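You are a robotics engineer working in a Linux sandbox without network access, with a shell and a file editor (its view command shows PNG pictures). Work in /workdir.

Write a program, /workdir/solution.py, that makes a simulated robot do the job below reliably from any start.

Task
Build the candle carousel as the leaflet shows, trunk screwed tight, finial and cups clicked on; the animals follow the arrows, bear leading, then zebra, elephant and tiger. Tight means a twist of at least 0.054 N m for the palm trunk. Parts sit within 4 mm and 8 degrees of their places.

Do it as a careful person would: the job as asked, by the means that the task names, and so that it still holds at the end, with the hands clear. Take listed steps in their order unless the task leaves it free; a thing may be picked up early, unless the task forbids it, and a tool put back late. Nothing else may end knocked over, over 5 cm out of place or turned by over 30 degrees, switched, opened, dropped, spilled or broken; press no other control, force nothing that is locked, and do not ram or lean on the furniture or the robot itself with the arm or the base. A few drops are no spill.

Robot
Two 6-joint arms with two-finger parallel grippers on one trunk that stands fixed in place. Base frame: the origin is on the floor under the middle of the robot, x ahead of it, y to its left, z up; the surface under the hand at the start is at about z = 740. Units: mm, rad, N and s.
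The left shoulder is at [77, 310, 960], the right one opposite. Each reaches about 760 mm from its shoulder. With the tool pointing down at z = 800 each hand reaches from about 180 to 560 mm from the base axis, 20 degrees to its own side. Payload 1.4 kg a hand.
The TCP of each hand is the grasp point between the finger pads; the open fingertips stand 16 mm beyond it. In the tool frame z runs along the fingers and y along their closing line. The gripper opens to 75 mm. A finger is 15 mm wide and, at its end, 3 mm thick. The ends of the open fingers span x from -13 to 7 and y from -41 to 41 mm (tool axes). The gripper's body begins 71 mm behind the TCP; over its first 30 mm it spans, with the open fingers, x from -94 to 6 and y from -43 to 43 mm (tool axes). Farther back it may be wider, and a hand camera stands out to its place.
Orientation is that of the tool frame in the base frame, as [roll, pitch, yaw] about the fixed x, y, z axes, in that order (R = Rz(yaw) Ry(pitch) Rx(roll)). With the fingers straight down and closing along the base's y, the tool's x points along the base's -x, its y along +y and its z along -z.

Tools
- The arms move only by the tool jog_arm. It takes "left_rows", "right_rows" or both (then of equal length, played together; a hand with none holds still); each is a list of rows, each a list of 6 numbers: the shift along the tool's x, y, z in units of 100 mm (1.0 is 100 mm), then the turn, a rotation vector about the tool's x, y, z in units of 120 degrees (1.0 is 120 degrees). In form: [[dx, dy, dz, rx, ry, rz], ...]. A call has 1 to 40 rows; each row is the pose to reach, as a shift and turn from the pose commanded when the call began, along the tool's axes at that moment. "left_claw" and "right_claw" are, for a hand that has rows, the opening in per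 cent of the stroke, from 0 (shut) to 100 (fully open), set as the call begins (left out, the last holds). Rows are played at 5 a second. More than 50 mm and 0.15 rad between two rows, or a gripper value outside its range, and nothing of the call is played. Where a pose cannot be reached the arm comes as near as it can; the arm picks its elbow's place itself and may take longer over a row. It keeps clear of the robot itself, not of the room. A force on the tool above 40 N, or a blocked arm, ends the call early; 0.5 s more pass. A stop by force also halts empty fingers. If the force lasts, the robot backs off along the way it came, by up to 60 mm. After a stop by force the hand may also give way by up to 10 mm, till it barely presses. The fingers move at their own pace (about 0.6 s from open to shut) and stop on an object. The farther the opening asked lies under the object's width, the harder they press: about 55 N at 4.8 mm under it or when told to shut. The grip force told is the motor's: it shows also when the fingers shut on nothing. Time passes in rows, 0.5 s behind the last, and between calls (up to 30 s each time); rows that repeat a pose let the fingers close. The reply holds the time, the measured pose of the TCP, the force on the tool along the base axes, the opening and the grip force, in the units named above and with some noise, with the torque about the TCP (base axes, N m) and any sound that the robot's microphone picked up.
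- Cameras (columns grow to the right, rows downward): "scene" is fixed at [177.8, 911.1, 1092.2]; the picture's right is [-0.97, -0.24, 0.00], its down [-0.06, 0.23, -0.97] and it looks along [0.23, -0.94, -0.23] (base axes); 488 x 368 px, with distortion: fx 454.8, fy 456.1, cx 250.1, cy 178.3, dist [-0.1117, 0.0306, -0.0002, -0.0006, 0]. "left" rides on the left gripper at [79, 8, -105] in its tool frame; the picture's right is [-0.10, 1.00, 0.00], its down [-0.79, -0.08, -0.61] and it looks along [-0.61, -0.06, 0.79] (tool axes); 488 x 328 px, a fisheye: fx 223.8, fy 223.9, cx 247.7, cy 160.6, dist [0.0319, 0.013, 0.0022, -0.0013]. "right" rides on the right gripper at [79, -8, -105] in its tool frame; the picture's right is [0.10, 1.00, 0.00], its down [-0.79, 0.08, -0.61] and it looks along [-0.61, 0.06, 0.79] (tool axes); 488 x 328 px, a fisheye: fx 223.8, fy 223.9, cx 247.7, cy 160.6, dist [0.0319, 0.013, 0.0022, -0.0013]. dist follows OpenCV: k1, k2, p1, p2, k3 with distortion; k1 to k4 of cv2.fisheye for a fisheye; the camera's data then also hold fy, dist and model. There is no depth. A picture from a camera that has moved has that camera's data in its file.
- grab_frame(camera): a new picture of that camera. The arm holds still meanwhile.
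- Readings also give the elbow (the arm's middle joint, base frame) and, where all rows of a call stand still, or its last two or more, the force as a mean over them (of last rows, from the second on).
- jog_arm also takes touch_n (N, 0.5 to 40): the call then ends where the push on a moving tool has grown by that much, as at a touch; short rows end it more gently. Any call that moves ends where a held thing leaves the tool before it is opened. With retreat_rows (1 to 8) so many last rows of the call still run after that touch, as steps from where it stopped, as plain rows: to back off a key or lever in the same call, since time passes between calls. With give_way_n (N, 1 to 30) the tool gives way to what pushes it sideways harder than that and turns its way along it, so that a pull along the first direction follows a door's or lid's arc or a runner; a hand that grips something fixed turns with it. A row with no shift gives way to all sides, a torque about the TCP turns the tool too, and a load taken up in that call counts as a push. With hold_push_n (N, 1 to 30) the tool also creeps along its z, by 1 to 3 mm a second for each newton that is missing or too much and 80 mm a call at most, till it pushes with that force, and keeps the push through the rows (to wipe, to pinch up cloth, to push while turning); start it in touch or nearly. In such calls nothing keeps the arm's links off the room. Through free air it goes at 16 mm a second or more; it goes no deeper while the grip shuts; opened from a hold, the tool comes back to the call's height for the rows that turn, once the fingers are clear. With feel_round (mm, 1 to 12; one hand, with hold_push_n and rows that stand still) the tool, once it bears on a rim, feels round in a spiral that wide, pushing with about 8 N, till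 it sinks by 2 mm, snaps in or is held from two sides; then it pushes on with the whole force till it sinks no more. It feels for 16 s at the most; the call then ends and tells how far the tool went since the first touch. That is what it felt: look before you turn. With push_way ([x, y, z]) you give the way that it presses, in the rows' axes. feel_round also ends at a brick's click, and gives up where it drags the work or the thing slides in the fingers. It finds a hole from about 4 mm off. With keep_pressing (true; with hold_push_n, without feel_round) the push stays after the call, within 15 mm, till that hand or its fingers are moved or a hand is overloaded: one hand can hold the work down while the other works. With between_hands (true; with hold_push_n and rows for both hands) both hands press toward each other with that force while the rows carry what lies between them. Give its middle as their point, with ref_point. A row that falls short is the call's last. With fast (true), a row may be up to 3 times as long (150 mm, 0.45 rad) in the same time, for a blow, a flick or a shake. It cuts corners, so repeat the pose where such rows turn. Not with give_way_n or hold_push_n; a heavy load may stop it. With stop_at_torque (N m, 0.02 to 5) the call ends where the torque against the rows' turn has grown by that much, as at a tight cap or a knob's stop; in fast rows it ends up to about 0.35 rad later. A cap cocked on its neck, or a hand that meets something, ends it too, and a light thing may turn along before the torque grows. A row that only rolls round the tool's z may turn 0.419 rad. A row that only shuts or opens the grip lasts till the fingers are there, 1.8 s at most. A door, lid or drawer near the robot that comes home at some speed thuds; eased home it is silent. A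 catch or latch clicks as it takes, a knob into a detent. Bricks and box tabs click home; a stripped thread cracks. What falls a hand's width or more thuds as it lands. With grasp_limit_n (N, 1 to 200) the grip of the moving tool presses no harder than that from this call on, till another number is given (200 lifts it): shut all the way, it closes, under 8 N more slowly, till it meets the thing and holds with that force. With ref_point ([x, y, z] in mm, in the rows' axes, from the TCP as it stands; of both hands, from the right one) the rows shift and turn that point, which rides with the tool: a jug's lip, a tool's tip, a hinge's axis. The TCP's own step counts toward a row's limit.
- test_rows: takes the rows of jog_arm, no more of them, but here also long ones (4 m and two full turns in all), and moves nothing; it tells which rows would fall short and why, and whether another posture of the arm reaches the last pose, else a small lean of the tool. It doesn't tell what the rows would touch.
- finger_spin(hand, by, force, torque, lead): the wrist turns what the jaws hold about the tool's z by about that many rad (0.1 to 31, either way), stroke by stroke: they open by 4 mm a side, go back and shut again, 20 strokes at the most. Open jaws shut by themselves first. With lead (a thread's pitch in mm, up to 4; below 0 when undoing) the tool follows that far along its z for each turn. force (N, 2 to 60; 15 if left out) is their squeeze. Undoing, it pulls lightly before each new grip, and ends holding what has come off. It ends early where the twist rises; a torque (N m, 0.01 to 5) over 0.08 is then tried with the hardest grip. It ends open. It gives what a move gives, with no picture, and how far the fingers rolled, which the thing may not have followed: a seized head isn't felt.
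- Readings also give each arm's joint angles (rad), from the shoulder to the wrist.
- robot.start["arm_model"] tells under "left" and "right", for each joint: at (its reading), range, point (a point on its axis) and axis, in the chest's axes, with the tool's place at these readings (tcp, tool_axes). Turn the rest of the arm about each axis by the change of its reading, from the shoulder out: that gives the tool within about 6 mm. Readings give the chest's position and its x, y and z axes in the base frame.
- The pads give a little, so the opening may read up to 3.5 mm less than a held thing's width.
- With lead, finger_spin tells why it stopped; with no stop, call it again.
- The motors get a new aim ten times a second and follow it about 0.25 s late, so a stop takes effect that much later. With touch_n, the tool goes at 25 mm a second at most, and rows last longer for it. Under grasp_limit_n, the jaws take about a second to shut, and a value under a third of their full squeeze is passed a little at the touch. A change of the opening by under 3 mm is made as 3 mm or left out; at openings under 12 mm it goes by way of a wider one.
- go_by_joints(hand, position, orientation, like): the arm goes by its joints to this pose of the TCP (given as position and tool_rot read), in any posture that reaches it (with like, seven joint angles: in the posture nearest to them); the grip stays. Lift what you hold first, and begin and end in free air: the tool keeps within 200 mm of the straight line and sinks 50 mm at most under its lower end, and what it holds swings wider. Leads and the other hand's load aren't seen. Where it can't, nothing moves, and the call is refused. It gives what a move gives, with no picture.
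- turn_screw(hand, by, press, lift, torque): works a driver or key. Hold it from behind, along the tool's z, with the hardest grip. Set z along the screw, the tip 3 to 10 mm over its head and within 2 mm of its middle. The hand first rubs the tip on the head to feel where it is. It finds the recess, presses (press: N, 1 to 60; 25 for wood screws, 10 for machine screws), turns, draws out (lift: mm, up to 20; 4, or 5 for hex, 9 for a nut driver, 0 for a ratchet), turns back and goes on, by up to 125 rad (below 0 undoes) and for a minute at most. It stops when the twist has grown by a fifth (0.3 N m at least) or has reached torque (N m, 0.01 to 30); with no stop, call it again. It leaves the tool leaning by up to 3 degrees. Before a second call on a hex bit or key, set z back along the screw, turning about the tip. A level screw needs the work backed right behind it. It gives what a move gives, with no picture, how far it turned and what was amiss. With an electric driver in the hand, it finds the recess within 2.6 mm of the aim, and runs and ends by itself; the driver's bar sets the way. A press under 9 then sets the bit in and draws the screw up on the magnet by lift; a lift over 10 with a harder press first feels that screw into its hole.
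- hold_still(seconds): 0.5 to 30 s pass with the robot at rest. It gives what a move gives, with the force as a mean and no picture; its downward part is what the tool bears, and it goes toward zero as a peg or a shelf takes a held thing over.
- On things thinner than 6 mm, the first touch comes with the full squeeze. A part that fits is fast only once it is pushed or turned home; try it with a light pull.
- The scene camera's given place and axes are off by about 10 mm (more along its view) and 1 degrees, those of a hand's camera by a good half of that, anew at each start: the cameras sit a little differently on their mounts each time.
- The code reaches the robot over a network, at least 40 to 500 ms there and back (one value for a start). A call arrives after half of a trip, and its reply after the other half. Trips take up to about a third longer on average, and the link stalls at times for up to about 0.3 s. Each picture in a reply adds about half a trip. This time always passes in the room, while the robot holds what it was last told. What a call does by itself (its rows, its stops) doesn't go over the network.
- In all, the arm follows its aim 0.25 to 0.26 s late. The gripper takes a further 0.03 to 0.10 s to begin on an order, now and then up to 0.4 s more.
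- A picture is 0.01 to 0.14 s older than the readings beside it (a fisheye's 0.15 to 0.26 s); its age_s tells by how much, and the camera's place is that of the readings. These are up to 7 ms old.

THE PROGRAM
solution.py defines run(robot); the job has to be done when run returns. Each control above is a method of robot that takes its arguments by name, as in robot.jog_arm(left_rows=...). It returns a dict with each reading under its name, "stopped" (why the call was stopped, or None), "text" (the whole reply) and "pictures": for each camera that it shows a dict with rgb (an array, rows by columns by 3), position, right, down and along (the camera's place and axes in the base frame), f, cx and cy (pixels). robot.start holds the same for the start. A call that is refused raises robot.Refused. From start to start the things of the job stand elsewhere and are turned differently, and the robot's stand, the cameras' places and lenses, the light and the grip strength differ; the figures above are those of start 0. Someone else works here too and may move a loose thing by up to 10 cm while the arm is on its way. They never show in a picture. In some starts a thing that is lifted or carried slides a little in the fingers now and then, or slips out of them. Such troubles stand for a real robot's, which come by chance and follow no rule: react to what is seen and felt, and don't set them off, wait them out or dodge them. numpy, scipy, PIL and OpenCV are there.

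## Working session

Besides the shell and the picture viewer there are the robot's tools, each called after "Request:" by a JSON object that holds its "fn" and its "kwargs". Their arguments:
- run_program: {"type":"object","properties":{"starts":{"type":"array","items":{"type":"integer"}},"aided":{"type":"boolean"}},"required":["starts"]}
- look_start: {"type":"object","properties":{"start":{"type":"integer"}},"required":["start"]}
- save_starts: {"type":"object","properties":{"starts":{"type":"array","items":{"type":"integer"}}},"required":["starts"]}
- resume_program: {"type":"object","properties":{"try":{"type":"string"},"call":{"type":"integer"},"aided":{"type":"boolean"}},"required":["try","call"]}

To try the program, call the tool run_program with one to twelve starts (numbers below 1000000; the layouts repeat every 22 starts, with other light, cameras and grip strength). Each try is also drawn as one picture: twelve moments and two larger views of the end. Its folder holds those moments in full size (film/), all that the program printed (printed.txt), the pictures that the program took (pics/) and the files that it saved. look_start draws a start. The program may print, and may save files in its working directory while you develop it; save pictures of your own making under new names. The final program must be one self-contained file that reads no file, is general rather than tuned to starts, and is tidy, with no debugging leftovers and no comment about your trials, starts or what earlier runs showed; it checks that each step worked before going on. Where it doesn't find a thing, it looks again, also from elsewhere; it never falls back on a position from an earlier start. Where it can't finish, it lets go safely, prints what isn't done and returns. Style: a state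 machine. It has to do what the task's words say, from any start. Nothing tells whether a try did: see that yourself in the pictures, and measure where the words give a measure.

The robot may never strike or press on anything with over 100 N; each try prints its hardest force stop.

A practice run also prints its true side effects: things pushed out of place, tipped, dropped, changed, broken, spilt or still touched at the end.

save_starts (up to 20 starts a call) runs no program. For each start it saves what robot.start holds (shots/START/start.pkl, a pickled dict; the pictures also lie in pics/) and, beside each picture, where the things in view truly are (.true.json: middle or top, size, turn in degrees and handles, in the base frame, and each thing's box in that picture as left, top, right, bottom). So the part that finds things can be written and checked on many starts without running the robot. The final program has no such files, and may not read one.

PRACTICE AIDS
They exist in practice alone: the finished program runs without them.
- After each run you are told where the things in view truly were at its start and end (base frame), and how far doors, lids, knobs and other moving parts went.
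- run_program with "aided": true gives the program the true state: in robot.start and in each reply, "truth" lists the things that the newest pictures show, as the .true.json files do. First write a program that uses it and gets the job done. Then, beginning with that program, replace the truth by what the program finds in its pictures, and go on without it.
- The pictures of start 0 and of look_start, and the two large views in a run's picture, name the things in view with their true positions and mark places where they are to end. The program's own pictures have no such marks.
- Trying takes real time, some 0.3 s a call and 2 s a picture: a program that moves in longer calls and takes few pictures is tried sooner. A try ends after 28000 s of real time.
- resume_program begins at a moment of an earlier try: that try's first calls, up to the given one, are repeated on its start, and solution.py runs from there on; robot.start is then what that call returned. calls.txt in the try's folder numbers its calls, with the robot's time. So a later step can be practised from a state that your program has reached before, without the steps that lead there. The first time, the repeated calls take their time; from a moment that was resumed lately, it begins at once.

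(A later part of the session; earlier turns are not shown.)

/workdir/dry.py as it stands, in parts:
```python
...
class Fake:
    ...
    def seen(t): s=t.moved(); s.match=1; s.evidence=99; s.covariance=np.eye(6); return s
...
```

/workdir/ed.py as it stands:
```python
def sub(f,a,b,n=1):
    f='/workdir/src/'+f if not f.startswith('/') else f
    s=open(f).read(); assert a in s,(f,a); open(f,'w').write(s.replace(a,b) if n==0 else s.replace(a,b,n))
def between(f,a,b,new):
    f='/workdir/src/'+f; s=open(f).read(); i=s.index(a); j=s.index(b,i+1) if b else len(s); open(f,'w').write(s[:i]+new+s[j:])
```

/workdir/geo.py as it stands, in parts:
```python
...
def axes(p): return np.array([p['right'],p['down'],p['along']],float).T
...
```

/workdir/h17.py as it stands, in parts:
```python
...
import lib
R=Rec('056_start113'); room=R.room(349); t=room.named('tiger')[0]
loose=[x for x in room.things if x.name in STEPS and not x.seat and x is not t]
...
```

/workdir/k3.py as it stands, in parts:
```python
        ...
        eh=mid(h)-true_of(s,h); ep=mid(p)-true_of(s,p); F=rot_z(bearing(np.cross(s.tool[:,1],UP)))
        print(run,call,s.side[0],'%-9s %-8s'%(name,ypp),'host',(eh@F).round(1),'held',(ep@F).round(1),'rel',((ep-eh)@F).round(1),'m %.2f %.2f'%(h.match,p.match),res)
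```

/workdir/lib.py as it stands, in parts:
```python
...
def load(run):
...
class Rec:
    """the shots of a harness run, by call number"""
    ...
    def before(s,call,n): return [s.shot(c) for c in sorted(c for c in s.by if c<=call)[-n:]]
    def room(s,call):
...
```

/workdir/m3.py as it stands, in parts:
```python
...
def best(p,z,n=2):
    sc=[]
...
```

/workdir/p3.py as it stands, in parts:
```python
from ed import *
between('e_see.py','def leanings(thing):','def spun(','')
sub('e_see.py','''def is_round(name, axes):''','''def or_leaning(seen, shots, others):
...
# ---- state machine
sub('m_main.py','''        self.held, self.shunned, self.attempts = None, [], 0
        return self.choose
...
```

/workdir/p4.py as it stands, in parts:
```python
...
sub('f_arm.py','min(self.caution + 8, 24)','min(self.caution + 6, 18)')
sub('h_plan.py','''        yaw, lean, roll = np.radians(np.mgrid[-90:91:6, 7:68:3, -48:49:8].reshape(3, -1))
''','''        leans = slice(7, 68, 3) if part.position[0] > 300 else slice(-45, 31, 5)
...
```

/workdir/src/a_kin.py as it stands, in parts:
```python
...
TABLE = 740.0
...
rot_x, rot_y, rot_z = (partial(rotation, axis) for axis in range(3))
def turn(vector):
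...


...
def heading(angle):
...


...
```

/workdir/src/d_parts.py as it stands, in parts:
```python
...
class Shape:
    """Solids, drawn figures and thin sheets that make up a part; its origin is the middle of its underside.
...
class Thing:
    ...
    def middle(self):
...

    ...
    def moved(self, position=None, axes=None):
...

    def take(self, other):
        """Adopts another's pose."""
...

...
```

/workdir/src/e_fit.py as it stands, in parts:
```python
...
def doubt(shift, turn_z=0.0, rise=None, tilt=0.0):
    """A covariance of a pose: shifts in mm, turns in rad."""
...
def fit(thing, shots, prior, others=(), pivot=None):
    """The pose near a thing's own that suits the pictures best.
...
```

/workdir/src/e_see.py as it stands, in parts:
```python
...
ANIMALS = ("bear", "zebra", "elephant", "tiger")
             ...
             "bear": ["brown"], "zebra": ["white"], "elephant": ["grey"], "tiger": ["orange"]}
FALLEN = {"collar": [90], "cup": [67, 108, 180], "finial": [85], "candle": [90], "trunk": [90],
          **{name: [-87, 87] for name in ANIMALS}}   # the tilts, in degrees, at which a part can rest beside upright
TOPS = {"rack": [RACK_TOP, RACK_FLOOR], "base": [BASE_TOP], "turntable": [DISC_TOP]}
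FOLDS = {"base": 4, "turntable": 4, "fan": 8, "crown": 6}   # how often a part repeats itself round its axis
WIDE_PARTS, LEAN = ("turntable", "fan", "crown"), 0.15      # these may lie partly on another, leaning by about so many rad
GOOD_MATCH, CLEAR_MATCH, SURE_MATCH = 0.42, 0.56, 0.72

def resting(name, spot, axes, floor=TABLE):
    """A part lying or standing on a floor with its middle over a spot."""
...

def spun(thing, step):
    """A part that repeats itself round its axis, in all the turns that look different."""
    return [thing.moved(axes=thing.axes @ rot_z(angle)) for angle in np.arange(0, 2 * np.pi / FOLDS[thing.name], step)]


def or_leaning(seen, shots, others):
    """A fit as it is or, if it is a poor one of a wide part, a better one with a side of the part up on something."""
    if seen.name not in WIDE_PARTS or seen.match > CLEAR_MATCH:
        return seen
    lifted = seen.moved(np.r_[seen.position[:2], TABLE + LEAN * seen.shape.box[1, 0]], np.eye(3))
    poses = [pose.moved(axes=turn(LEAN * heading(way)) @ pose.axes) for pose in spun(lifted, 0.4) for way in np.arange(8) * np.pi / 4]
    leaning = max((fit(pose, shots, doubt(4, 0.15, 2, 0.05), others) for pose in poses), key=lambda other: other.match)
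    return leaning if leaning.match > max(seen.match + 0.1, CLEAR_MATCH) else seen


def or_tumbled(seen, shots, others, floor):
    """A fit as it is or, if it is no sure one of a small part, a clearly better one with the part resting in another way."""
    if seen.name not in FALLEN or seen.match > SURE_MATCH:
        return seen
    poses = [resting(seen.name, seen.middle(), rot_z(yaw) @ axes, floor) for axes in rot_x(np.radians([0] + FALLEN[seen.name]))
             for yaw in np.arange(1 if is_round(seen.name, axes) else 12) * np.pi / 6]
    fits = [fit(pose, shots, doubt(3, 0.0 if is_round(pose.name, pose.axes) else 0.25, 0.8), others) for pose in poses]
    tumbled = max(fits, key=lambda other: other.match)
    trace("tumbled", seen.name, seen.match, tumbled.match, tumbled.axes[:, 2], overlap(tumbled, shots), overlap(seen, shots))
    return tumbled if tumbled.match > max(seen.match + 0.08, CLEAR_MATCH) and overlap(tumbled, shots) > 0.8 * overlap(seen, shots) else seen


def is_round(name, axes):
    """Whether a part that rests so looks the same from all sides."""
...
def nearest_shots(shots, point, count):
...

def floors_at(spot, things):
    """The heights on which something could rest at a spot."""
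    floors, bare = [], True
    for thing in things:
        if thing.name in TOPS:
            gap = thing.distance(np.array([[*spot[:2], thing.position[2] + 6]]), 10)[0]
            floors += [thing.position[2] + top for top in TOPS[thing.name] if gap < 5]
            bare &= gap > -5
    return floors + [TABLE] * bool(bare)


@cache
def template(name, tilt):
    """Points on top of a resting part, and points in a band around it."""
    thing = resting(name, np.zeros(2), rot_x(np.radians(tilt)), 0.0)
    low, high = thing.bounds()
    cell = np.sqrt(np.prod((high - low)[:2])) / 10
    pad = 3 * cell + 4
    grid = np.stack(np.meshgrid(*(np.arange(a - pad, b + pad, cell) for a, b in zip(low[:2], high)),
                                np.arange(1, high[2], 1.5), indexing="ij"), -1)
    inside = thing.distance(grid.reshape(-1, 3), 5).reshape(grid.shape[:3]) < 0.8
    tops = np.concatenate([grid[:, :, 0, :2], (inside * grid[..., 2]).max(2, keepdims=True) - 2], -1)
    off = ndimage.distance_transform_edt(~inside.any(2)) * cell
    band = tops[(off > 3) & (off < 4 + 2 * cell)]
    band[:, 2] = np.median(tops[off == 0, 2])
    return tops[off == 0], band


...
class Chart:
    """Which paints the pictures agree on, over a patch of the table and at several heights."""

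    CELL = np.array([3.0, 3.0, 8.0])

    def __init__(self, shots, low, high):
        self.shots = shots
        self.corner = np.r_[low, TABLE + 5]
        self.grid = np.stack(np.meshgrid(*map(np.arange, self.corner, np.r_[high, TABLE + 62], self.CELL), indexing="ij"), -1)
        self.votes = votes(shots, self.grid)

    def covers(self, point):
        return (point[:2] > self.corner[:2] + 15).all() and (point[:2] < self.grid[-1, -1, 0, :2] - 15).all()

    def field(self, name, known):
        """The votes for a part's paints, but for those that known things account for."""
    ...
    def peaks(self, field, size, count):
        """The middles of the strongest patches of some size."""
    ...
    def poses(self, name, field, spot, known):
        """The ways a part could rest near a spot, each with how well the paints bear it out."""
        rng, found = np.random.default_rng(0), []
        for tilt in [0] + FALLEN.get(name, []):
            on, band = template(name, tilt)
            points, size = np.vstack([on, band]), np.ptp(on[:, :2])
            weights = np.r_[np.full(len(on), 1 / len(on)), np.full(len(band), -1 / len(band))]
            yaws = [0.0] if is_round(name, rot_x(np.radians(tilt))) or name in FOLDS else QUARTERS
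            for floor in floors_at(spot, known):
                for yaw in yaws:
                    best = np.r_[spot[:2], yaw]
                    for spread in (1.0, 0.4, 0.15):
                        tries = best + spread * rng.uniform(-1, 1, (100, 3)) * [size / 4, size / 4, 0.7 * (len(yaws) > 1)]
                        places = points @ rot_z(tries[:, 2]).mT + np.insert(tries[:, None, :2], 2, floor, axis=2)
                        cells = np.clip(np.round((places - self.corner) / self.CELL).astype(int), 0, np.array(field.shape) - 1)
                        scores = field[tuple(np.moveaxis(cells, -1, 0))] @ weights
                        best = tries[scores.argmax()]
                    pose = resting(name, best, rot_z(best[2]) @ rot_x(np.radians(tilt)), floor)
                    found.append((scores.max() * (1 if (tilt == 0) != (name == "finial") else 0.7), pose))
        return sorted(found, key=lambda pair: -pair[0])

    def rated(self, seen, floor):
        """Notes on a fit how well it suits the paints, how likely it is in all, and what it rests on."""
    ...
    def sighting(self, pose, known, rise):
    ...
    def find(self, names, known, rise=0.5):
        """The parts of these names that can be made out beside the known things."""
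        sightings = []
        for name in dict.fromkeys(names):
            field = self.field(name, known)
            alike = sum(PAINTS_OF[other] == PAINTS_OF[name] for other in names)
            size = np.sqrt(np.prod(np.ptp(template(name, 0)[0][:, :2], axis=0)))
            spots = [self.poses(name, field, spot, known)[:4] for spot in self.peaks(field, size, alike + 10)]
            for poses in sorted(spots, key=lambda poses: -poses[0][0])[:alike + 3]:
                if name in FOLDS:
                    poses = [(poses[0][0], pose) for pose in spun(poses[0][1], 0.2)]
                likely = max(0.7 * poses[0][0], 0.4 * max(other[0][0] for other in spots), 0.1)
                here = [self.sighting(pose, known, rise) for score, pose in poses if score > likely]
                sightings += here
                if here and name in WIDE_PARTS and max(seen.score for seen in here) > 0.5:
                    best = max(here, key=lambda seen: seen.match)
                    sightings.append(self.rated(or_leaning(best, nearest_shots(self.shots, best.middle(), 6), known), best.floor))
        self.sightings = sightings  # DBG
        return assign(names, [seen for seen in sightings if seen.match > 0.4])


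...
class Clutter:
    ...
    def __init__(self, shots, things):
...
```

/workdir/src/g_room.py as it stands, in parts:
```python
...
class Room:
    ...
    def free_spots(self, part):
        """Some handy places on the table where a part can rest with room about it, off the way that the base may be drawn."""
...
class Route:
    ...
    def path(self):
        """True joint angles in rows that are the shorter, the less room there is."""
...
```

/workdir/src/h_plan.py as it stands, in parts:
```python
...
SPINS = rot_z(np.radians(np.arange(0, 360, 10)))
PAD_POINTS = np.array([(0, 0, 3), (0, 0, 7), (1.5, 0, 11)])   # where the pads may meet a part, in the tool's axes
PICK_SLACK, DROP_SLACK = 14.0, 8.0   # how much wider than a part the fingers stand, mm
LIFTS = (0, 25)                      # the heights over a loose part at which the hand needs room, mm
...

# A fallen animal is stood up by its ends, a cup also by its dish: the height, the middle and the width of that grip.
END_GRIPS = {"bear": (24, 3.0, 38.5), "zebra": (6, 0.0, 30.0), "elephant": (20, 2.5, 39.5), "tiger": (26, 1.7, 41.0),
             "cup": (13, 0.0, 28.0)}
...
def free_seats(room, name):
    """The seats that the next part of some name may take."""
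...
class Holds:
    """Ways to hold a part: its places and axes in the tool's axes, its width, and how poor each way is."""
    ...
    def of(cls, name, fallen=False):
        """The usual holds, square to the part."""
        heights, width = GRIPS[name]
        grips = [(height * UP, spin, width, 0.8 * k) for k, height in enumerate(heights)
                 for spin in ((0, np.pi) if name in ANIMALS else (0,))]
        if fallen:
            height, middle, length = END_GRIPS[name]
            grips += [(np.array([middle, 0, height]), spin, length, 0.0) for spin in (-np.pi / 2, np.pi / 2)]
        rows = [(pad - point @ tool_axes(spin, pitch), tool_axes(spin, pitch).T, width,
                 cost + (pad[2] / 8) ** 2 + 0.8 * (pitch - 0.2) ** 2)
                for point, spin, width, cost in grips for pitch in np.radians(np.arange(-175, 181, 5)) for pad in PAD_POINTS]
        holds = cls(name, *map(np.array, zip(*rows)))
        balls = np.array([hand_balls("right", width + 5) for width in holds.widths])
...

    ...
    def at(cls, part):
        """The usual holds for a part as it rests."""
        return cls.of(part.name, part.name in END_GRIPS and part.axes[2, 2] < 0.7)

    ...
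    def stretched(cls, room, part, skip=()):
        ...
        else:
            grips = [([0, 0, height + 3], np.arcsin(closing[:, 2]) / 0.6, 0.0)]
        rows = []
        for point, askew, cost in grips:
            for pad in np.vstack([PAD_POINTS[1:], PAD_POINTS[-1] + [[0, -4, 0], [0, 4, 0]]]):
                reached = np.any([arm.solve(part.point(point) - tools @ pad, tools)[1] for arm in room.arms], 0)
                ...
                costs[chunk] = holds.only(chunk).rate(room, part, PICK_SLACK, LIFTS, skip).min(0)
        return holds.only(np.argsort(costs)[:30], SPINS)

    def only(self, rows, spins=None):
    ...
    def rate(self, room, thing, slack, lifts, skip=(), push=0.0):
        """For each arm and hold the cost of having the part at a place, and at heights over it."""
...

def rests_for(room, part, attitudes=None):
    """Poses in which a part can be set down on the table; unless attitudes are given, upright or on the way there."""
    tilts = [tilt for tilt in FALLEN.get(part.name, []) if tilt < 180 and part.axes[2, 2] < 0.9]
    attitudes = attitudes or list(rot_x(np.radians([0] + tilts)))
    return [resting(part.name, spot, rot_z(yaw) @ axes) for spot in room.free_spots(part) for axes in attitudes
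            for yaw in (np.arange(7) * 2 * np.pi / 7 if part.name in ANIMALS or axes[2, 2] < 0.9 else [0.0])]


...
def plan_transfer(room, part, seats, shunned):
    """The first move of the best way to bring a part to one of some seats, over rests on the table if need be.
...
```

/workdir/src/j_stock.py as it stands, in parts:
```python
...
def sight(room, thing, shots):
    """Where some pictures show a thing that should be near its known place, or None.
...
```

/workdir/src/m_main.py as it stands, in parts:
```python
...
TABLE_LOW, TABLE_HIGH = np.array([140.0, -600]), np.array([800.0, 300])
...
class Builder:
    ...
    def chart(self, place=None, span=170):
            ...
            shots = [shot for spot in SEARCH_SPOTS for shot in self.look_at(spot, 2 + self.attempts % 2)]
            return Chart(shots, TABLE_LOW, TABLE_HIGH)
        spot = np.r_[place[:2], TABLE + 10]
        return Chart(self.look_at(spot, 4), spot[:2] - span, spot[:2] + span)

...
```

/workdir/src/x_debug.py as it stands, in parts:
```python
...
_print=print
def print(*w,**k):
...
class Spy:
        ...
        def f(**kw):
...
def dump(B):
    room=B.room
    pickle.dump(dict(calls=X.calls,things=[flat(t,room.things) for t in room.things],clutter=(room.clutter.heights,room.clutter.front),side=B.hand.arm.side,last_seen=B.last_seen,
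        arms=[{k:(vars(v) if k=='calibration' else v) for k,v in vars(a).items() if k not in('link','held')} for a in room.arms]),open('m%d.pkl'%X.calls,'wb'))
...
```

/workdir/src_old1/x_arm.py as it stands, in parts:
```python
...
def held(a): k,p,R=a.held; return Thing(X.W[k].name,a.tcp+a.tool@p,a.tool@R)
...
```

```bash
cd /workdir; python3 - <<'E'
from ed import *
sub('e_see.py','''FALLEN = {"collar": [90], "cup": [67, 108, 180], "finial": [85], "candle": [90], "trunk": [90],
          **{name: [-87, 87] for name in ANIMALS}}   # the tilts, in degrees, at which a part can rest beside upright
''','''# The tilts about its x and about its y, in degrees, at which a part can rest beside upright.
FALLEN = {"collar": ([90], []), "cup": ([67, 108, 180], []), "finial": ([85], []), "candle": ([90], []), "trunk": ([90], []),
          "bear": ([-87, 87], [73, -88, 184]), "zebra": ([-87, 87], [78, -86, 208]),
          "elephant": ([-87, 87], [82, -85, 189]), "tiger": ([-87, 87], [75, -80, 178])}
''')
sub('e_see.py','''WIDE_PARTS, LEAN = ("turntable", "fan", "crown"), 0.15      # these may lie partly on another, leaning by about so many rad
''','''WIDE_PARTS, LEANS = ("turntable", "fan", "crown"), (0.15, 0.3)   # these may lie partly on another, leaning by about so many rad
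''')
sub('e_see.py','''def spun(thing, step):''','''def attitudes(name):
    """The axes with which a part can rest; upright comes first."""
    rolls, pitches = FALLEN.get(name, ([], []))
    return [*rot_x(np.radians([0] + rolls)), *rot_y(np.radians(pitches))]


def spun(thing, step):''')
between('e_see.py','''    lifted = seen.moved(np.r_[seen.position[:2], TABLE + LEAN''','''    leaning = max(''','''    poses = [pose.moved(np.r_[pose.position[:2], TABLE + lean * pose.shape.box[1, 0]], turn(lean * heading(way)) @ pose.axes)
             for pose in spun(seen.moved(axes=np.eye(3)), 0.4) for lean in LEANS for way in np.arange(8) * np.pi / 4]
''')
between('e_see.py','''def or_tumbled(''','''    tumbled = max(''','''def or_tumbled(seen, shots, others, floor, yaws=np.arange(12) * np.pi / 6):
    """A fit as it is or, if it is no sure one of a small part, a clearly better one with the part resting in another way."""
    if seen.name not in FALLEN or seen.match > SURE_MATCH:
        return seen
    poses = [resting(seen.name, seen.middle(), rot_z(yaw) @ axes, floor) for axes in attitudes(seen.name)
             for yaw in yaws[:1 if is_round(seen.name, axes) else None]]
    fits = [fit(pose, shots, doubt(3, 0.0 if is_round(pose.name, pose.axes) else 0.25, 0.8, 0.04 * (pose.axes[2, 2] < 0.9)), others)
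            for pose in poses]
''')
sub('e_see.py','''def template(name, tilt):
    """Points on top of a resting part, and points in a band around it."""
    thing = resting(name, np.zeros(2), rot_x(np.radians(tilt)), 0.0)
''','''def template(name, attitude):
    """Points on top of what is painted of a resting part, and points in a band around that."""
    thing = resting(name, np.zeros(2), attitudes(name)[attitude], 0.0)
    thing.shape = Shape(thing.shape.solids[1]) if name in ANIMALS and attitude else thing.shape
''')
sub('e_see.py','''        for tilt in [0] + FALLEN.get(name, []):
            on, band = template(name, tilt)
''','''        for attitude, axes in enumerate(attitudes(name)):
            on, band = template(name, attitude)
''')
sub('e_see.py','''is_round(name, rot_x(np.radians(tilt))) or name''','''is_round(name, axes) or name''')
sub('e_see.py','''rot_z(best[2]) @ rot_x(np.radians(tilt)), floor)''','''rot_z(best[2]) @ axes, floor)''')
sub('e_see.py','''(1 if (tilt == 0) != (name == "finial") else 0.7)''','''(1 if (attitude == 0) != (name == "finial") else 0.7)''')
sub('h_plan.py','''def rests_for(room, part, attitudes=None):
    """Poses in which a part can be set down on the table; unless attitudes are given, upright or on the way there."""
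    tilts = [tilt for tilt in FALLEN.get(part.name, []) if tilt < 180 and part.axes[2, 2] < 0.9]
    attitudes = attitudes or list(rot_x(np.radians([0] + tilts)))
    return [resting(part.name, spot, rot_z(yaw) @ axes) for spot in room.free_spots(part) for axes in attitudes
''','''def rests_for(room, part, ways=None):
    """Poses in which a part can be set down on the table; unless its axes are given, upright or on the way there."""
    ways = ways or [axes for axes in attitudes(part.name) if axes[2, 2] > (-0.8 if part.axes[2, 2] < 0.9 else 0.9)]
    return [resting(part.name, spot, rot_z(yaw) @ axes) for spot in room.free_spots(part) for axes in ways
''')
sub('h_plan.py','''PICK_SLACK, DROP_SLACK = 14.0''','''TIP_POINT = np.array([1.5, 0, 13.5])                          # and where they may, if it is thin and lies flat
PICK_SLACK, DROP_SLACK = 14.0''')
sub('h_plan.py','''        if fallen:
            height, middle''','''        pads = [*PAD_POINTS, TIP_POINT] if fallen and name in THIN_PARTS else PAD_POINTS
        if fallen and name in END_GRIPS:
            height, middle''')
sub('h_plan.py','''np.arange(-175, 181, 5)) for pad in PAD_POINTS]''','''np.arange(-175, 181, 5)) for pad in pads]''')
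sub('h_plan.py','''cls.of(part.name, part.name in END_GRIPS and part.axes[2, 2] < 0.7)''','''cls.of(part.name, part.axes[2, 2] < 0.7)''')
sub('h_plan.py','''# A fallen animal is stood up''','''THIN_PARTS = (*ANIMALS, "candle")

# A fallen animal is stood up''')
sub('h_plan.py','''        rows = []
        for point, askew, cost in grips:
            for pad in np.vstack([PAD_POINTS[1:], PAD_POINTS[-1] + [[0, -4, 0], [0, 4, 0]]]):''','''        rows, pads = [], [*PAD_POINTS[1:], *(PAD_POINTS[-1] + [[0, -4, 0], [0, 4, 0]])]
        pads += [TIP_POINT] * (part.name in THIN_PARTS and bool(part.axes[2, 2] < 0.7))
        for point, askew, cost in grips:
            for pad in pads:''')
sub('h_plan.py','''        return holds.only(np.argsort(costs)[:30], SPINS)''','''        return holds.only(np.argsort(costs)[:30], SPINS) if np.isfinite(costs).any() else cls.at(part)''')
E
sed -n 1,36p src/a_kin.py; cat h14.py; cat dry.py
```

```text
"""Builds the candle carousel.

The hands' cameras survey the table, which also calibrates the arms.  A state machine then takes the
leaflet's steps in turn: it plans a hold, picks the part, sets it on its seat, fastens it and checks it.
"""
from collections import Counter
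from contextlib import suppress
from copy import copy
from functools import cache, partial

import cv2
import numpy as np
from scipy import linalg, ndimage, optimize, sparse, spatial
from scipy.spatial.transform import Rotation

cv2.setNumThreads(1)

# ---------------------------------------------------------------- geometry

UP = np.array([0.0, 0.0, 1.0])
DOWN = np.diag([-1.0, 1.0, -1.0])
TABLE = 740.0


def rotation(axis, angle):
    """Rotations about a base axis, one for each angle."""
    i, j = (axis + 1) % 3, (axis + 2) % 3
    m = np.zeros(np.shape(angle) + (3, 3))
    m[..., axis, axis], m[..., i, i], m[..., j, j] = 1, np.cos(angle), np.cos(angle)
    m[..., j, i], m[..., i, j] = np.sin(angle), -np.sin(angle)
    return m


rot_x, rot_y, rot_z = (partial(rotation, axis) for axis in range(3))


from lib import *
import lib,time
lib.trace=lambda *w: lib._print('   ',*[('%.2f'%x if isinstance(x,float) else x) for x in w])
for run,call,name,n in (('055_start109',1005,'cup',5),('055_start109',1025,'cup',5),('055_start109',1075,'cup',5),('055_start109',1092,'cup',5),('055_start103',131,'collar',5),('055_start103',344,'collar',5),('055_start111',858,'cup',5),('055_start109',1129,'cup',4),('055_start109',881,'cup',4)):
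    R=Rec(run); room=R.room(call-1); S=R.before(call,n); c=[t for t in room.named(name) if not t.seat]
    if not c: continue
    th=min(c,key=lambda t:norm(t.position-S[-1].tcp)); th.sought=True; t0=time.time()
    print(run,call,th.position,th.axes[:,2]); s=sight(room,th,S); print('->',s and s.axes[:,2],'%.1fs'%(time.time()-t0))
R=Rec('055_start109'); room=R.room(1129); part=[t for t in room.named('cup') if not t.seat][0]
for k in range(4):
    t0=time.time(); p,arm,held,tg=plan_transfer(room,part,free_seats(room,'cup'),[]); print(held.width,'%.1fs'%(time.time()-t0))
    if isinstance(tg,Seat): break
    print('rest tilt',np.degrees(np.arccos(tg.axes[2,2]))); part.take(tg); room.fetched.append(part)
# kinematic dry run of the whole state machine, vision stubbed
import lib,sys,time,pickle,traceback
from lib import *
import i6
G=lib.__dict__
_bs=Route.by_search
class Fake:
    class Refused(Exception): pass
    def __init__(s): s.q={}; s.w={k:75. for k in SIDES}; s.calls=0; s.rows=0; s.looks=0; s.B=None
    def reply(s):
        r=dict(t=1,stopped=None,text='',heard='snap' if s.state=='click' else None)
        for side in SIDES:
            j=s.q[side]; way=1 if side=='right' else -1
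            r[side+'_joint angles']=[way*j[0],j[1],0,j[2]+np.pi/2,j[3]+np.pi/2,-way*j[4]+np.pi/2,-way*j[5]]; r[side+'_width']=s.w[side]; r[side+'_contact_force']=[0,0,0]
        return r
def run_layout(k,verbose=False):
    room=i6.world(k); room.clutter=room.clutter[0]; F=Fake(); F.state=''
    for a in room.arms: F.q[a.side]=a.joints
    F.start=F.reply(); B=Builder(F); out=[]; W=[]; NS=[]; t0=time.time()
    B.room.things,B.room.clutter=room.things,room.clutter
    for a,b in zip(B.room.arms,room.arms): a.calibration.values=b.calibration.values; a.locate(); a.goal=a.tcp,a.tool
    def follow(a,path,push=0.,learn=True):
        a.goal=a.calibration.forward(path[-1]); q=a.calibration.motor_joints(path[-1]); a.joints=a.aim=F.q[a.side]=q; a.play=0; a.locate(); F.calls+=1; F.rows+=len(path)
        if F.state=='click' and push: B.link.clicks+=1
        g,l=B.room.gaps(a,np.array(path),a.width,None,more=B.room.other_arm(a))
        g=g[:,:-1]; l=l[:-1]; g=g[:,(2*len(FINGER_BALLS) if F.state in('click','screw','tow') else 0):]
        if g.min()<0 and F.state!='tow':
            i,b=np.unravel_index(g.argmin(),g.shape); b+=len(l)-g.shape[1]; hb=hand_balls(a.side,a.width); p,R=a.calibration.forward(path[i]); P=p+R@hb[min(b,len(hb)-1),:3]
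            near=min(B.room.things+[B.room.clutter],key=lambda t:t.distance(P[None],99)[0])
            out.append('<gap%.0f b%d row%d/%d %s %s %s>'%(g.min(),b,i,len(path),F.state,'.'.join(f.name for f in traceback.extract_stack()[-4:-1]),getattr(near,'name','clutter')))
    def grip(a,o): a.width=F.w[a.side]=max(o,B.held.width-1 if o==0 else 0); F.calls+=1
    def look(a):
        F.calls+=1; F.looks+=1
        class S: covered=False; place=a.tcp+a.tool@MOUNT[a.side][0]
        return S
    Arm.follow=follow; Arm.grip=grip; Arm.look=look; Arm.relax=lambda a:None; Arm.nudge=lambda a,p:None; Arm.anchor=lambda a:None; F.hold_still=lambda **k:F.reply()
    Hand.look_in_hand=lambda *a:None; G['align']=lambda *a:None; G['hand_mask']=G['blade_mask']=lambda *a:False; G['best_fit']=lambda g,*a:g[0][0]
    def seen(t): s=t.moved(); s.match=1; s.evidence=99; s.covariance=np.eye(6); return s
    G['fit']=lambda t,*a:seen(t)
    G['sight']=lambda room,t,shots:seen(t); G['sight_on_seat']=lambda room,p,seat,shots:(p,True); G['follow_turntable']=lambda *a:-3.
    def tr(*w):
        if verbose: print('   ',*[('%.2f'%x if isinstance(x,float) else x) for x in w])
        if w[0]=='plan': out.append('%s%s%.0f/%.0f%s'%(w[1][:3],w[6][0].upper(),w[5],w[3],'r' if isinstance(w[-1],tuple) else ''))
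        if w[0]=='fetch': out.append('FETCH:%s%s%.0f(w%d h%.0f)'%(w[1][:3],w[6][0].upper(),w[5],w[8],w[10]))
        if w[0]=='grip plan': out.append('[%s%.0f]'%(w[3][0],w[2]))
        if w[0]=='watched from': W.append((w[1],w[4],np.degrees(np.arccos(abs(w[2][1])))))
        if w[0]=='towed': out.append('TOW%s %.1f'%(w[2][:2].astype(int),w[3]))
        if w[0]=='peck' and w[1] in('cup','candle'): out.append('(%s)'%w[2])
    def pr(*w):
        m='***'+' '.join(map(str,w))+'***'
        if m not in out[-6:]: out.append(m)
    G['trace']=tr; G['print']=pr
    def bs(r):
        t=time.time(); c=_bs(r); NS.append(time.time()-t); return c
    Route.by_search=bs
    def spy(n):
        f=getattr(B,n)
        def g(): F.state=n; return f()
        g.__name__=n; setattr(B,n,g)
    for n in 'choose plan pick set_down insert verify look_again click screw tow search find_carousel recover inspect finish'.split(): spy(n)
    B.survey=B.choose
    try: B.run()
    except Exception: out.append(traceback.format_exc())
    out.append('| watch n%d %s search n%d max%.0fs'%(len(W),np.percentile(W,[10,50,90],0).T.astype(int).tolist(),len(NS),max(NS+[0])))
    sys.stdout.write('L%d %.0fs c%d r%d p%d %s\n'%(k,time.time()-t0,F.calls,F.rows,F.looks,' '.join(out))); sys.stdout.flush()
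    return B
print=__builtins__.print if hasattr(__builtins__,'print') else __builtins__['print']
if __name__=='__main__':
    for k in sys.argv[1:]: run_layout(int(k.rstrip('v')),k.endswith('v'))
```

```bash
cd /workdir; cat > h18.py <<'E'
from lib import *
import lib,time
lib.trace=lambda *w: lib._print('   ',*[('%.2f'%x if isinstance(x,float) else x) for x in w]) if w[0]!='sight' or w[1]==name else None
for run,call,name,near in (('056_start114',314,'tiger',None),('056_start115',133,'turntable',None),('056_start122',289,'elephant',300),('056_start117',387,'bear',376),('056_start113',336,'tiger',347)):
    R=Rec(run); room=R.room(call-1); S=R.before(call,4); d=pickle.load(open(sorted(glob.glob(R.dir+'/m*.pkl'),key=lambda f:(int(os.path.basename(f)[1:-4])>call-1,-int(os.path.basename(f)[1:-4])))[0],'rb'))
    spot=d['last_seen']; print(run,spot,[ (t['centre'],t['tilt'],t['yaw']) for t in S[-1].truth if t['name'].endswith(name)])
    t0=time.time(); C=Chart(S,spot[:2]-170,spot[:2]+170); f=C.find([name],room.things)
    for s in sorted(C.sightings,key=lambda s:-s.merit)[:4]: print('   cand',s.middle(),s.axes[2],'%.2f %.2f'%(s.match,s.score))
    print('  found',[(s.middle(),s.axes[2]) for s in f],'%.1fs'%(time.time()-t0))
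    if f:
        th=f[0]; th.sought=True; room.things.append(th)
        if near: t0=time.time(); s=sight(room,th,R.before(near,5)); print('  sight',s and s.axes[2],'%.1fs'%(time.time()-t0)); th.take(s or th)
        for k in range(4):
            t0=time.time(); seats=free_seats(room,name); p,arm,held,tg=plan_transfer(room,th,seats,[]); print('    width',held.width,'%.1fs'%(time.time()-t0))
            if isinstance(tg,Seat): break
            print('    rest',p.name,tg.axes[2]); p.take(tg); room.fetched.append(p)
E
python3 h18.py
```

```text
056_start114 [541.9   22.58 855.26] [([563.0, 64.0, 776.0], 180, -101.0)]
   cand [555.57  63.25 765.68] [ 0. -0.  1.] 0.36 0.37
   cand [562.07  71.92 765.74] [ 0. -0.  1.] 0.32 0.36
   cand [568.05  65.42 756.83] [ 0.   -1.    0.05] 0.32 0.35
   cand [561.53  67.59 757.43] [-0.   -1.    0.05] 0.31 0.34
  found [] 0.7s
056_start115 [ 599.81 -196.81  837.94] [([605.0, -204.0, 777.0], 19, -41.0)]
   cand [ 601.66 -202.65  777.19] [0.08 0.32 0.94] 0.85 0.90
   cand [ 599.38 -197.79  761.7 ] [ 0. -0.  1.] 0.33 0.57
   cand [ 599.18 -198.54  761.49] [-0. -0.  1.] 0.33 0.56
   cand [ 598.56 -198.45  761.37] [0. 0. 1.] 0.33 0.55
  found [(array([ 601.66, -202.65,  777.19]), array([0.08, 0.32, 0.94]))] 6.0s
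    plan turntable [ 597.8  -196.75  756.88] 2.17 start 1.60 right 0/50 [19.15  0.   23.07] -> [ 529.57 -112.63  773.98]
    width 20 0.2s
056_start122 [266.   200.34 849.41] [([270.0, 312.0, 759.0], 84, 89.0)]
   cand [268.67 309.16 760.25] [ 0. -0.  1.] 0.53 0.71
   cand [268.87 312.12 759.78] [-0.  0.  1.] 0.56 0.67
   cand [268.49 308.22 760.08] [-0.  0.  1.] 0.48 0.70
   cand [268.77 311.92 759.76] [-0.  0.  1.] 0.52 0.67
  found [(array([268.67, 309.16, 760.25]), array([ 0., -0.,  1.]))] 1.2s
    tumbled elephant 0.42 0.74 [-0.02 -0.99  0.11] 0.47 0.52
    sight elephant [269.11 333.16 755.76] moved [ 0.44 24.   15.71] [83.62 -1.89 -0.13] 0.74 527.83
  sight [ 0.99 -0.    0.11] 4.4s
    plan elephant [269.11 333.16 755.76] 23.25 start 5.37 left 180/100 [25.14  0.    6.83] -> ('rest', array([265.52, -40.38, 755.18]))
    width 13.0 2.8s
    rest elephant [1.   0.   0.09]
    plan elephant [265.52 -40.38 755.18] 9.96 start 1.83 right 0/-35 [-13.77   0.    22.66] -> ('rest', array([270., -60., 740.]))
    width 13.0 2.7s
    rest elephant [0. 0. 1.]
    plan elephant [270. -60. 740.] 1.15 start 0.31 right 0/0 [ 0.  0. 27.] -> [ 455.11 -179.88  778.02]
    width 13 0.1s
056_start117 [319.12  41.36 758.04] [([321.0, 44.0, 760.0], 95, -22.0)]
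   cand [318.53  42.77 757.02] [ 1.   -0.    0.03] 0.58 0.53
   cand [318.61  42.75 757.01] [ 1.   -0.    0.03] 0.58 0.53
   cand [319.98  41.69 757.84] [0. 0. 1.] 0.39 0.51
   cand [324.47  40.94 757.74] [-0. -0.  1.] 0.30 0.56
  found [(array([318.53,  42.77, 757.02]), array([ 1.  , -0.  ,  0.03]))] 1.7s
    sight bear [302.1   50.99 758.59] moved [-0.04  1.45  2.19] [2.68 5.52 0.24] 0.74 499.81
  sight [ 1.   -0.01 -0.07] 0.2s
    plan bear [302.1   50.99 758.59] 4.66 start 2.77 right 180/70 [22.55  0.   11.21] -> [467.84 -44.04 778.04]
    width 13.0 0.3s
056_start113 [433.54 -31.29 817.07] [([404.0, -19.0, 747.0], 94, -52.0)]
   cand [400.1  -18.54 748.34] [-0.    1.    0.05] 0.64 0.46
   cand [400.08 -18.44 748.33] [-0.    1.    0.05] 0.64 0.46
   cand [400.05 -18.22 748.5 ] [ 0.   -1.    0.05] 0.56 0.45
   cand [399.93 -18.28 748.5 ] [ 0.   -1.    0.05] 0.56 0.45
  found [(array([400.1 , -18.54, 748.34]), array([-0.  ,  1.  ,  0.05]))] 0.5s
    sight tiger [414.17  -7.68 748.22] moved [-0.02  0.02  0.81] [ 3.97 -5.36  0.62] 0.72 518.32
  sight [ 0.    1.   -0.06] 0.2s
    plan tiger [414.17  -7.68 748.22] 22.72 start 3.22 right 90/-55 [-19.8    1.7   28.41] -> ('rest', array([373.9 ,  41.08, 747.99]))
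    width 41.0 3.0s
    rest tiger [0.   1.   0.05]
    plan tiger [373.9   41.08 747.99] 11.08 start 2.46 right 90/-35 [-13.41   1.7   32.3 ] -> ('rest', array([ 375., -285.,  740.]))
    width 41.0 2.9s
    rest tiger [0. 0. 1.]
    plan tiger [ 375. -285.  740.] 1.04 start 0.45 right 180/14 [ 6.21  0.   30.18] -> [ 528.26 -113.86  777.95]
    width 13 0.1s
```

```bash
cd /workdir; cat > h19.py <<'E'
from lib import *
import lib,time
run,call,name='056_start114',314,'tiger'
R=Rec(run); room=R.room(call-1); S=R.before(call,4); spot=np.array([541.9,22.6]); C=Chart(S,spot-170,spot+170); field=C.field(name,room.things)
for sp in C.peaks(field,22,3):
    print(sp)
    for sc,p in C.poses(name,field,sp,room.things)[:60]:
        if p.axes[2,2]<-.8 or sc>0.2:
            s=C.sighting(p,room.things,.5); print('  %.2f'%sc,p.middle(),p.axes[2],'%.0f'%np.degrees(p.yaw()),'->',s.middle(),'%.2f %.2f'%(s.match,s.score))
    break
E
python3 h19.py
```

```text
[560.9  74.6 745. ]
  0.40 [556.49  69.39 765.98] [0. 0. 1.] -108 -> [562.    71.84 765.76] 0.32 0.36
  0.39 [554.69  68.25 765.98] [0. 0. 1.] 60 -> [555.56  63.22 765.73] 0.36 0.37
  0.35 [569.61  64.21 757.1 ] [ 0.   -1.    0.05] 74 -> [568.08  65.48 756.83] 0.32 0.34
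  0.33 [568.95  64.44 757.1 ] [0.   1.   0.05] -99 -> [566.59  64.33 756.98] 0.38 0.32
  0.33 [558.97  68.24 757.1 ] [ 0.   -1.    0.05] -125 -> [557.06  67.87 757.17] 0.31 0.31
  0.33 [561.55  70.42 757.1 ] [ 0.   -1.    0.05] -130 -> [564.08  70.39 757.29] 0.31 0.32
  0.32 [560.84  62.76 765.44] [-0.03  0.   -1.  ] 80 -> [560.    62.93 765.98] 0.42 0.40
  0.32 [563.31  62.17 767.1 ] [ 0.   -1.    0.05] 63 -> [567.68  63.12 767.3 ] 0.32 0.35
  0.31 [557.1   64.49 757.1 ] [0.   1.   0.05] 94 -> [555.85  65.83 756.77] 0.30 0.30
  0.31 [552.13  63.57 767.1 ] [0.   1.   0.05] 80 -> [552.34  63.88 767.06] 0.29 0.32
  0.31 [556.53  70.4  767.1 ] [ 0.   -1.    0.05] -136 -> [558.17  69.92 767.2 ] 0.31 0.34
  0.31 [563.18  65.14 765.44] [-0.03  0.   -1.  ] -102 -> [564.19  64.07 765.84] 0.43 0.36
  0.30 [554.47  66.24 767.1 ] [ 0.   -1.    0.05] -116 -> [552.6   63.83 767.03] 0.29 0.31
  0.30 [555.8   71.37 765.98] [0. 0. 1.] -129 -> [554.15  67.41 766.22] 0.31 0.31
  0.29 [569.29  64.82 757.1 ] [ 0.   -1.    0.05] 60 -> [566.23  65.1  756.7 ] 0.33 0.33
  0.27 [565.32  63.62 767.1 ] [0.   1.   0.05] -102 -> [567.15  63.81 766.91] 0.36 0.34
  0.25 [554.41  69.4  767.1 ] [0.   1.   0.05] 50 -> [558.77  69.04 766.99] 0.32 0.35
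  0.24 [556.9   76.48 765.98] [0. 0. 1.] 46 -> [559.63  74.42 765.84] 0.29 0.28
  0.24 [555.71  76.18 775.98] [0. 0. 1.] -115 -> [556.96  74.28 776.26] 0.28 0.26
  0.24 [558.55  68.51 767.1 ] [ 0.   -1.    0.05] 29 -> [558.13  68.22 766.89] 0.28 0.35
  0.23 [556.19  78.73 775.98] [0. 0. 1.] 72 -> [558.52  75.78 775.59] 0.29 0.26
  0.22 [559.22  65.4  767.1 ] [0.   1.   0.05] -144 -> [554.71  66.5  766.88] 0.28 0.33
  0.22 [561.04  64.65 765.44] [-0.03  0.   -1.  ] 37 -> [563.64  65.22 765.36] 0.32 0.33
  0.21 [572.04  68.25 757.1 ] [0.   1.   0.05] 10 -> [570.79  69.04 756.61] 0.32 0.32
  0.20 [567.02  66.9  765.44] [-0.03  0.   -1.  ] 133 -> [569.68  66.58 765.67] 0.33 0.29
  0.19 [556.37  71.4  775.44] [-0.03  0.   -1.  ] 73 -> [559.65  65.37 775.9 ] 0.55 0.38
  0.18 [556.4   72.49 775.44] [-0.03  0.   -1.  ] -110 -> [559.73  65.78 775.8 ] 0.69 0.38
  0.16 [554.72  74.89 775.44] [-0.03  0.   -1.  ] 58 -> [560.27  69.28 775.25] 0.42 0.36
  0.15 [549.78  78.04 775.44] [-0.03  0.   -1.  ] 178 -> [550.32  73.98 775.44] 0.25 0.19
```

```bash
cd /workdir; python3 - <<'E'
from ed import *
between('e_see.py','''            spots = [self.poses(name, field, spot, known)[:4]''','''        self.sightings = sightings  # DBG''','''            spots = [self.poses(name, field, spot, known) for spot in self.peaks(field, size, alike + 10)]
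            for poses in sorted(spots, key=lambda poses: -poses[0][0])[:alike + 3]:
                likely = max(0.7 * poses[0][0], 0.4 * max(other[0][0] for other in spots), 0.1)
                first = [(poses[0][0], pose) for pose in spun(poses[0][1], 0.2)] if name in FOLDS else poses[:4]
                here = [self.sighting(pose, known, rise) for score, pose in first if score > likely]
                sightings += here
                if here and name in WIDE_PARTS and max(seen.score for seen in here) > 0.5:
                    best = max(here, key=lambda seen: seen.match)
                    sightings.append(self.rated(or_leaning(best, nearest_shots(self.shots, best.middle(), 6), known), best.floor))
                elif here and name in FALLEN and self.thorough and max(seen.match for seen in here) < SURE_MATCH:
                    more = [self.sighting(pose, known, rise) for score, pose in poses[1:] if score > 0.3 * poses[0][0]]
                    sightings += [seen for seen in more if seen.match > CLEAR_MATCH]
''')
sub('e_see.py','''    """Which paints the pictures agree on, over a patch of the table and at several heights."""
''','''    """Which paints the pictures agree on, over a patch of the table and at several heights.

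    A thorough chart also tries the ways of resting that the paints speak less for.
    """
''')
sub('e_see.py','''    def __init__(self, shots, low, high):
        self.shots = shots
''','''    def __init__(self, shots, low, high, thorough=False):
        self.shots, self.thorough = shots, thorough
''')
sub('m_main.py','''return Chart(shots, TABLE_LOW, TABLE_HIGH)
        spot''','''return Chart(shots, TABLE_LOW, TABLE_HIGH, thorough=True)
        spot''')
sub('m_main.py','''spot[:2] - span, spot[:2] + span)''','''spot[:2] - span, spot[:2] + span, thorough=True)''')
sub('e_see.py','''def floors_at(spot, things):
    """The heights on which something could rest at a spot."""''','''def floors_at(spot, things, name):
    """The heights on which a part could rest at a spot; an animal fits into none of the rack's holes."""''')
sub('e_see.py','''for top in TOPS[thing.name] if gap < 5]''','''for top in TOPS[thing.name][:1 if name in ANIMALS else None] if gap < 5]''')
sub('e_see.py','floors_at(spot, known)','floors_at(spot, known, name)')
E
grep -n "floors_at" src/*.py; sed -i 's/spot\[:2\]+170);/spot[:2]+170,True);/' h18.py; python3 h18.py
```

```text
src/e_see.py:68:def floors_at(spot, things, name):
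src/e_see.py:159:            for floor in floors_at(spot, known, name):
056_start114 [541.9   22.58 855.26] [([563.0, 64.0, 776.0], 180, -101.0)]
   cand [559.63  65.58 775.82] [-0.03 -0.   -1.  ] 0.69 0.38
   cand [558.65  65.83 776.  ] [-0.03 -0.   -1.  ] 0.62 0.37
   cand [567.16  63.79 766.89] [-0.    1.    0.05] 0.35 0.34
   cand [557.09  60.67 766.42] [ 0.   -1.    0.05] 0.33 0.34
  found [(array([559.63,  65.58, 775.82]), array([-0.03, -0.  , -1.  ]))] 1.7s
    fetch tiger [559.51  64.97 793.61] 11.10 start 4.69 left width 21.00 hold 5.01 -> [405.    0.  775.6]
    width 21.0 1.4s
    rest tiger [ 0.  0. -1.]
    plan tiger [405.    0.  775.6] inf start inf right 0/-175 [ -2.09   0.   -20.91] -> [ 601.44 -136.96  777.96]Traceback (most recent call last):
  File "/workdir/h18.py", line 14, in <module>
    t0=time.time(); seats=free_seats(room,name); p,arm,held,tg=plan_transfer(room,th,seats,[]); print('    width',held.width,'%.1fs'%(time.time()-t0))
                                                               ~~~~~~~~~~~~~^^^^^^^^^^^^^^^^^^
  File "<string>", line 1901, in plan_transfer
lib.Trouble: no hand can bring the tiger to its place
```

```bash
cd /workdir; cat > h20.py <<'E'
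from lib import *
import lib,time
R=Rec('056_start114'); room=R.room(313)
for name in ANIMALS:
    H=Holds.of(name,True); side=H.widths<20
    print(name,sorted({int(round(np.degrees(np.arctan2(-a.T[0,2],-a.T[2,2])))) for a in H.axes[side]}))
E
python3 h20.py
```

```text
bear [-180, -175, -170, -165, -160, -155, -150, -145, -140, -135, -130, -125, -120, -115, -110, -105, -100, -95, -90, -85, -80, -75, -70, -65, -60, -55, -50, -45, -40, -35, -30, -25, -20, -15, -10, -5, 0, 5, 10, 15, 20, 25, 30, 35, 40, 45, 50, 55, 60, 65, 70, 75, 80, 85, 90, 95, 100, 105, 110, 115, 120, 125, 130, 135, 140, 145, 150, 155, 160, 165, 170, 175, 180]
zebra [-180, -175, -170, -165, -160, -155, -150, -145, -140, -135, -130, -125, -120, -115, -110, -105, -100, -95, -90, -85, -80, -75, -70, -65, -60, -55, -50, -45, -40, -35, -30, -25, -20, -15, -10, -5, 0, 5, 10, 15, 20, 25, 30, 35, 40, 45, 50, 55, 60, 65, 70, 75, 80, 85, 90, 95, 100, 105, 110, 115, 120, 125, 130, 135, 140, 145, 150, 155, 160, 165, 170, 175, 180]
elephant [-180, -175, -170, -165, -160, -155, -150, -145, -140, -135, -130, -125, -120, -115, -110, -105, -100, -95, -90, -85, -80, -75, -70, -65, -60, -55, -50, -45, -40, -35, -30, -25, -20, -15, -10, -5, 0, 5, 10, 15, 20, 25, 30, 35, 40, 45, 50, 55, 60, 65, 70, 75, 80, 85, 90, 95, 100, 105, 110, 115, 120, 125, 130, 135, 140, 145, 150, 155, 160, 165, 170, 175, 180]
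tiger [-180, -175, -170, -165, -160, -155, -150, -145, -140, -135, -130, -125, -120, -115, -110, -105, -100, -95, -90, -85, -80, -75, -70, -65, -60, -55, -50, -45, -40, -35, -30, -25, -20, -15, -10, -5, 0, 5, 10, 15, 20, 25, 30, 35, 40, 45, 50, 55, 60, 65, 70, 75, 80, 85, 90, 95, 100, 105, 110, 115, 120, 125, 130, 135, 140, 145, 150, 155, 160, 165, 170, 175, 180]
```

```bash
cd /workdir; cat > h20.py <<'E'
from lib import *
import lib,time
R=Rec('056_start114'); room=R.room(313)
t=resting('tiger',np.array([405.,0]),np.diag([1.,-1,-1])); room.things.append(t); seats=free_seats(room,'tiger')
H=Holds.at(t); P=np.degrees(np.arctan2(-H.axes[:,2,0],-H.axes[:,2,2])).round().astype(int)
def show(lab,c): c=c.min(0); print(lab,'%.1f'%c.min(),sorted({(int(p),int(w)) for p,w in zip(P[c<12],H.widths[c<12])})[::3])
show('start',H.rate(room,t,PICK_SLACK,LIFTS))
show('seat',H.rate(room,seats[0].thing(),DROP_SLACK,seats[0].lifts,[t]))
rs=rests_for(room,t); print(len(rs))
for r in rs[:42:3]: show(str(r.axes[2])+str(r.position),H.rate(room,r,PICK_SLACK,LIFTS,[t]))
E
python3 h20.py
```

```text
start 4.1 [(-180, 41), (-165, 13), (-150, 13), (-135, 13), (170, 13), (180, 41)]
seat 1.1 [(-60, 13), (-45, 13), (-30, 13)]
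140
[0. 0. 1.][ 405. -315.  740.] 0.1 [(-60, 13), (-45, 13), (-30, 13), (-15, 13), (0, 13), (10, 13)]
[0. 0. 1.][ 405. -315.  740.] 0.1 [(-25, 13), (-10, 13), (0, 41), (15, 13), (30, 13), (45, 13), (60, 13)]
[0. 0. 1.][ 405. -315.  740.] 0.2 [(-60, 13), (-45, 13), (-30, 13), (-15, 13), (0, 13), (10, 13), (25, 13)]
[ 0.   -1.    0.05][ 422.33 -311.04  747.99] 2.5 [(0, 41)]
[ 0.   -1.    0.05][ 387.67 -311.04  747.99] 2.2 [(-180, 41)]
[0.   1.   0.05][ 391.1  -303.92  747.99] 2.3 [(-180, 41)]
[0.   1.   0.05][ 412.71 -331.02  747.99] 2.9 [(-45, 41), (180, 41)]
[-0.97  0.    0.26][ 387.81 -315.    754.65] 0.5 [(-130, 13), (-115, 13), (-100, 13), (-85, 13), (-70, 13), (-55, 13)]
[-0.97  0.    0.26][ 420.49 -322.46  754.65] 0.5 [(-100, 13), (-85, 13), (-70, 13), (-55, 13), (-40, 13), (-25, 13)]
[-0.97  0.    0.26][ 394.28 -301.56  754.65] 0.6 [(-130, 13), (-115, 13), (-100, 13), (-85, 13), (-70, 13), (-55, 13)]
[0.98 0.   0.17][ 401.1  -297.91  754.77] 0.9 [(55, 13), (70, 13), (85, 13), (100, 13), (115, 13), (130, 13)]
[0.98 0.   0.17][ 401.1  -332.09  754.77] 0.8 [(45, 13), (60, 13), (75, 13), (90, 13), (105, 13)]
[0. 0. 1.][ 420. -315.  740.] 0.2 [(-55, 13), (-40, 13), (-25, 13), (-10, 13), (0, 41), (15, 13), (30, 13)]
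[0. 0. 1.][ 420. -315.  740.] 0.1 [(-25, 13), (-10, 13), (0, 41), (15, 13), (30, 13), (45, 13), (60, 13)]
```

```bash
cd /workdir; cat >> h20.py <<'E'
lib.trace=lambda *w: lib._print('   ',*[('%.2f'%x if isinstance(x,float) else x) for x in w])
start=H.rate(room,t,PICK_SLACK,LIFTS); at=np.array([H.rate(room,r,PICK_SLACK,LIFTS,[t]) for r in rs])
print(np.isfinite(start+at).any((1,2)).reshape(-1,7).astype(int).sum(1), np.nanmin(start+at))
room.fetched.append(t)
plan_transfer(room,t,seats,[])
E
python3 h20.py 2>&1| tail -8
```

```text
[0 0 0 0 0 0 0 0 0 0 0 0 0 0 0 0 0 0 0 0] inf
    plan tiger [405.    0.  775.6] inf start inf right 0/-175 [ -2.09   0.   -20.91] -> [ 601.44 -136.96  777.96]
Traceback (most recent call last):
  File "/workdir/h20.py", line 15, in <module>
    plan_transfer(room,t,seats,[])
    ~~~~~~~~~~~~~^^^^^^^^^^^^^^^^^
  File "<string>", line 1901, in plan_transfer
lib.Trouble: no hand can bring the tiger to its place
```

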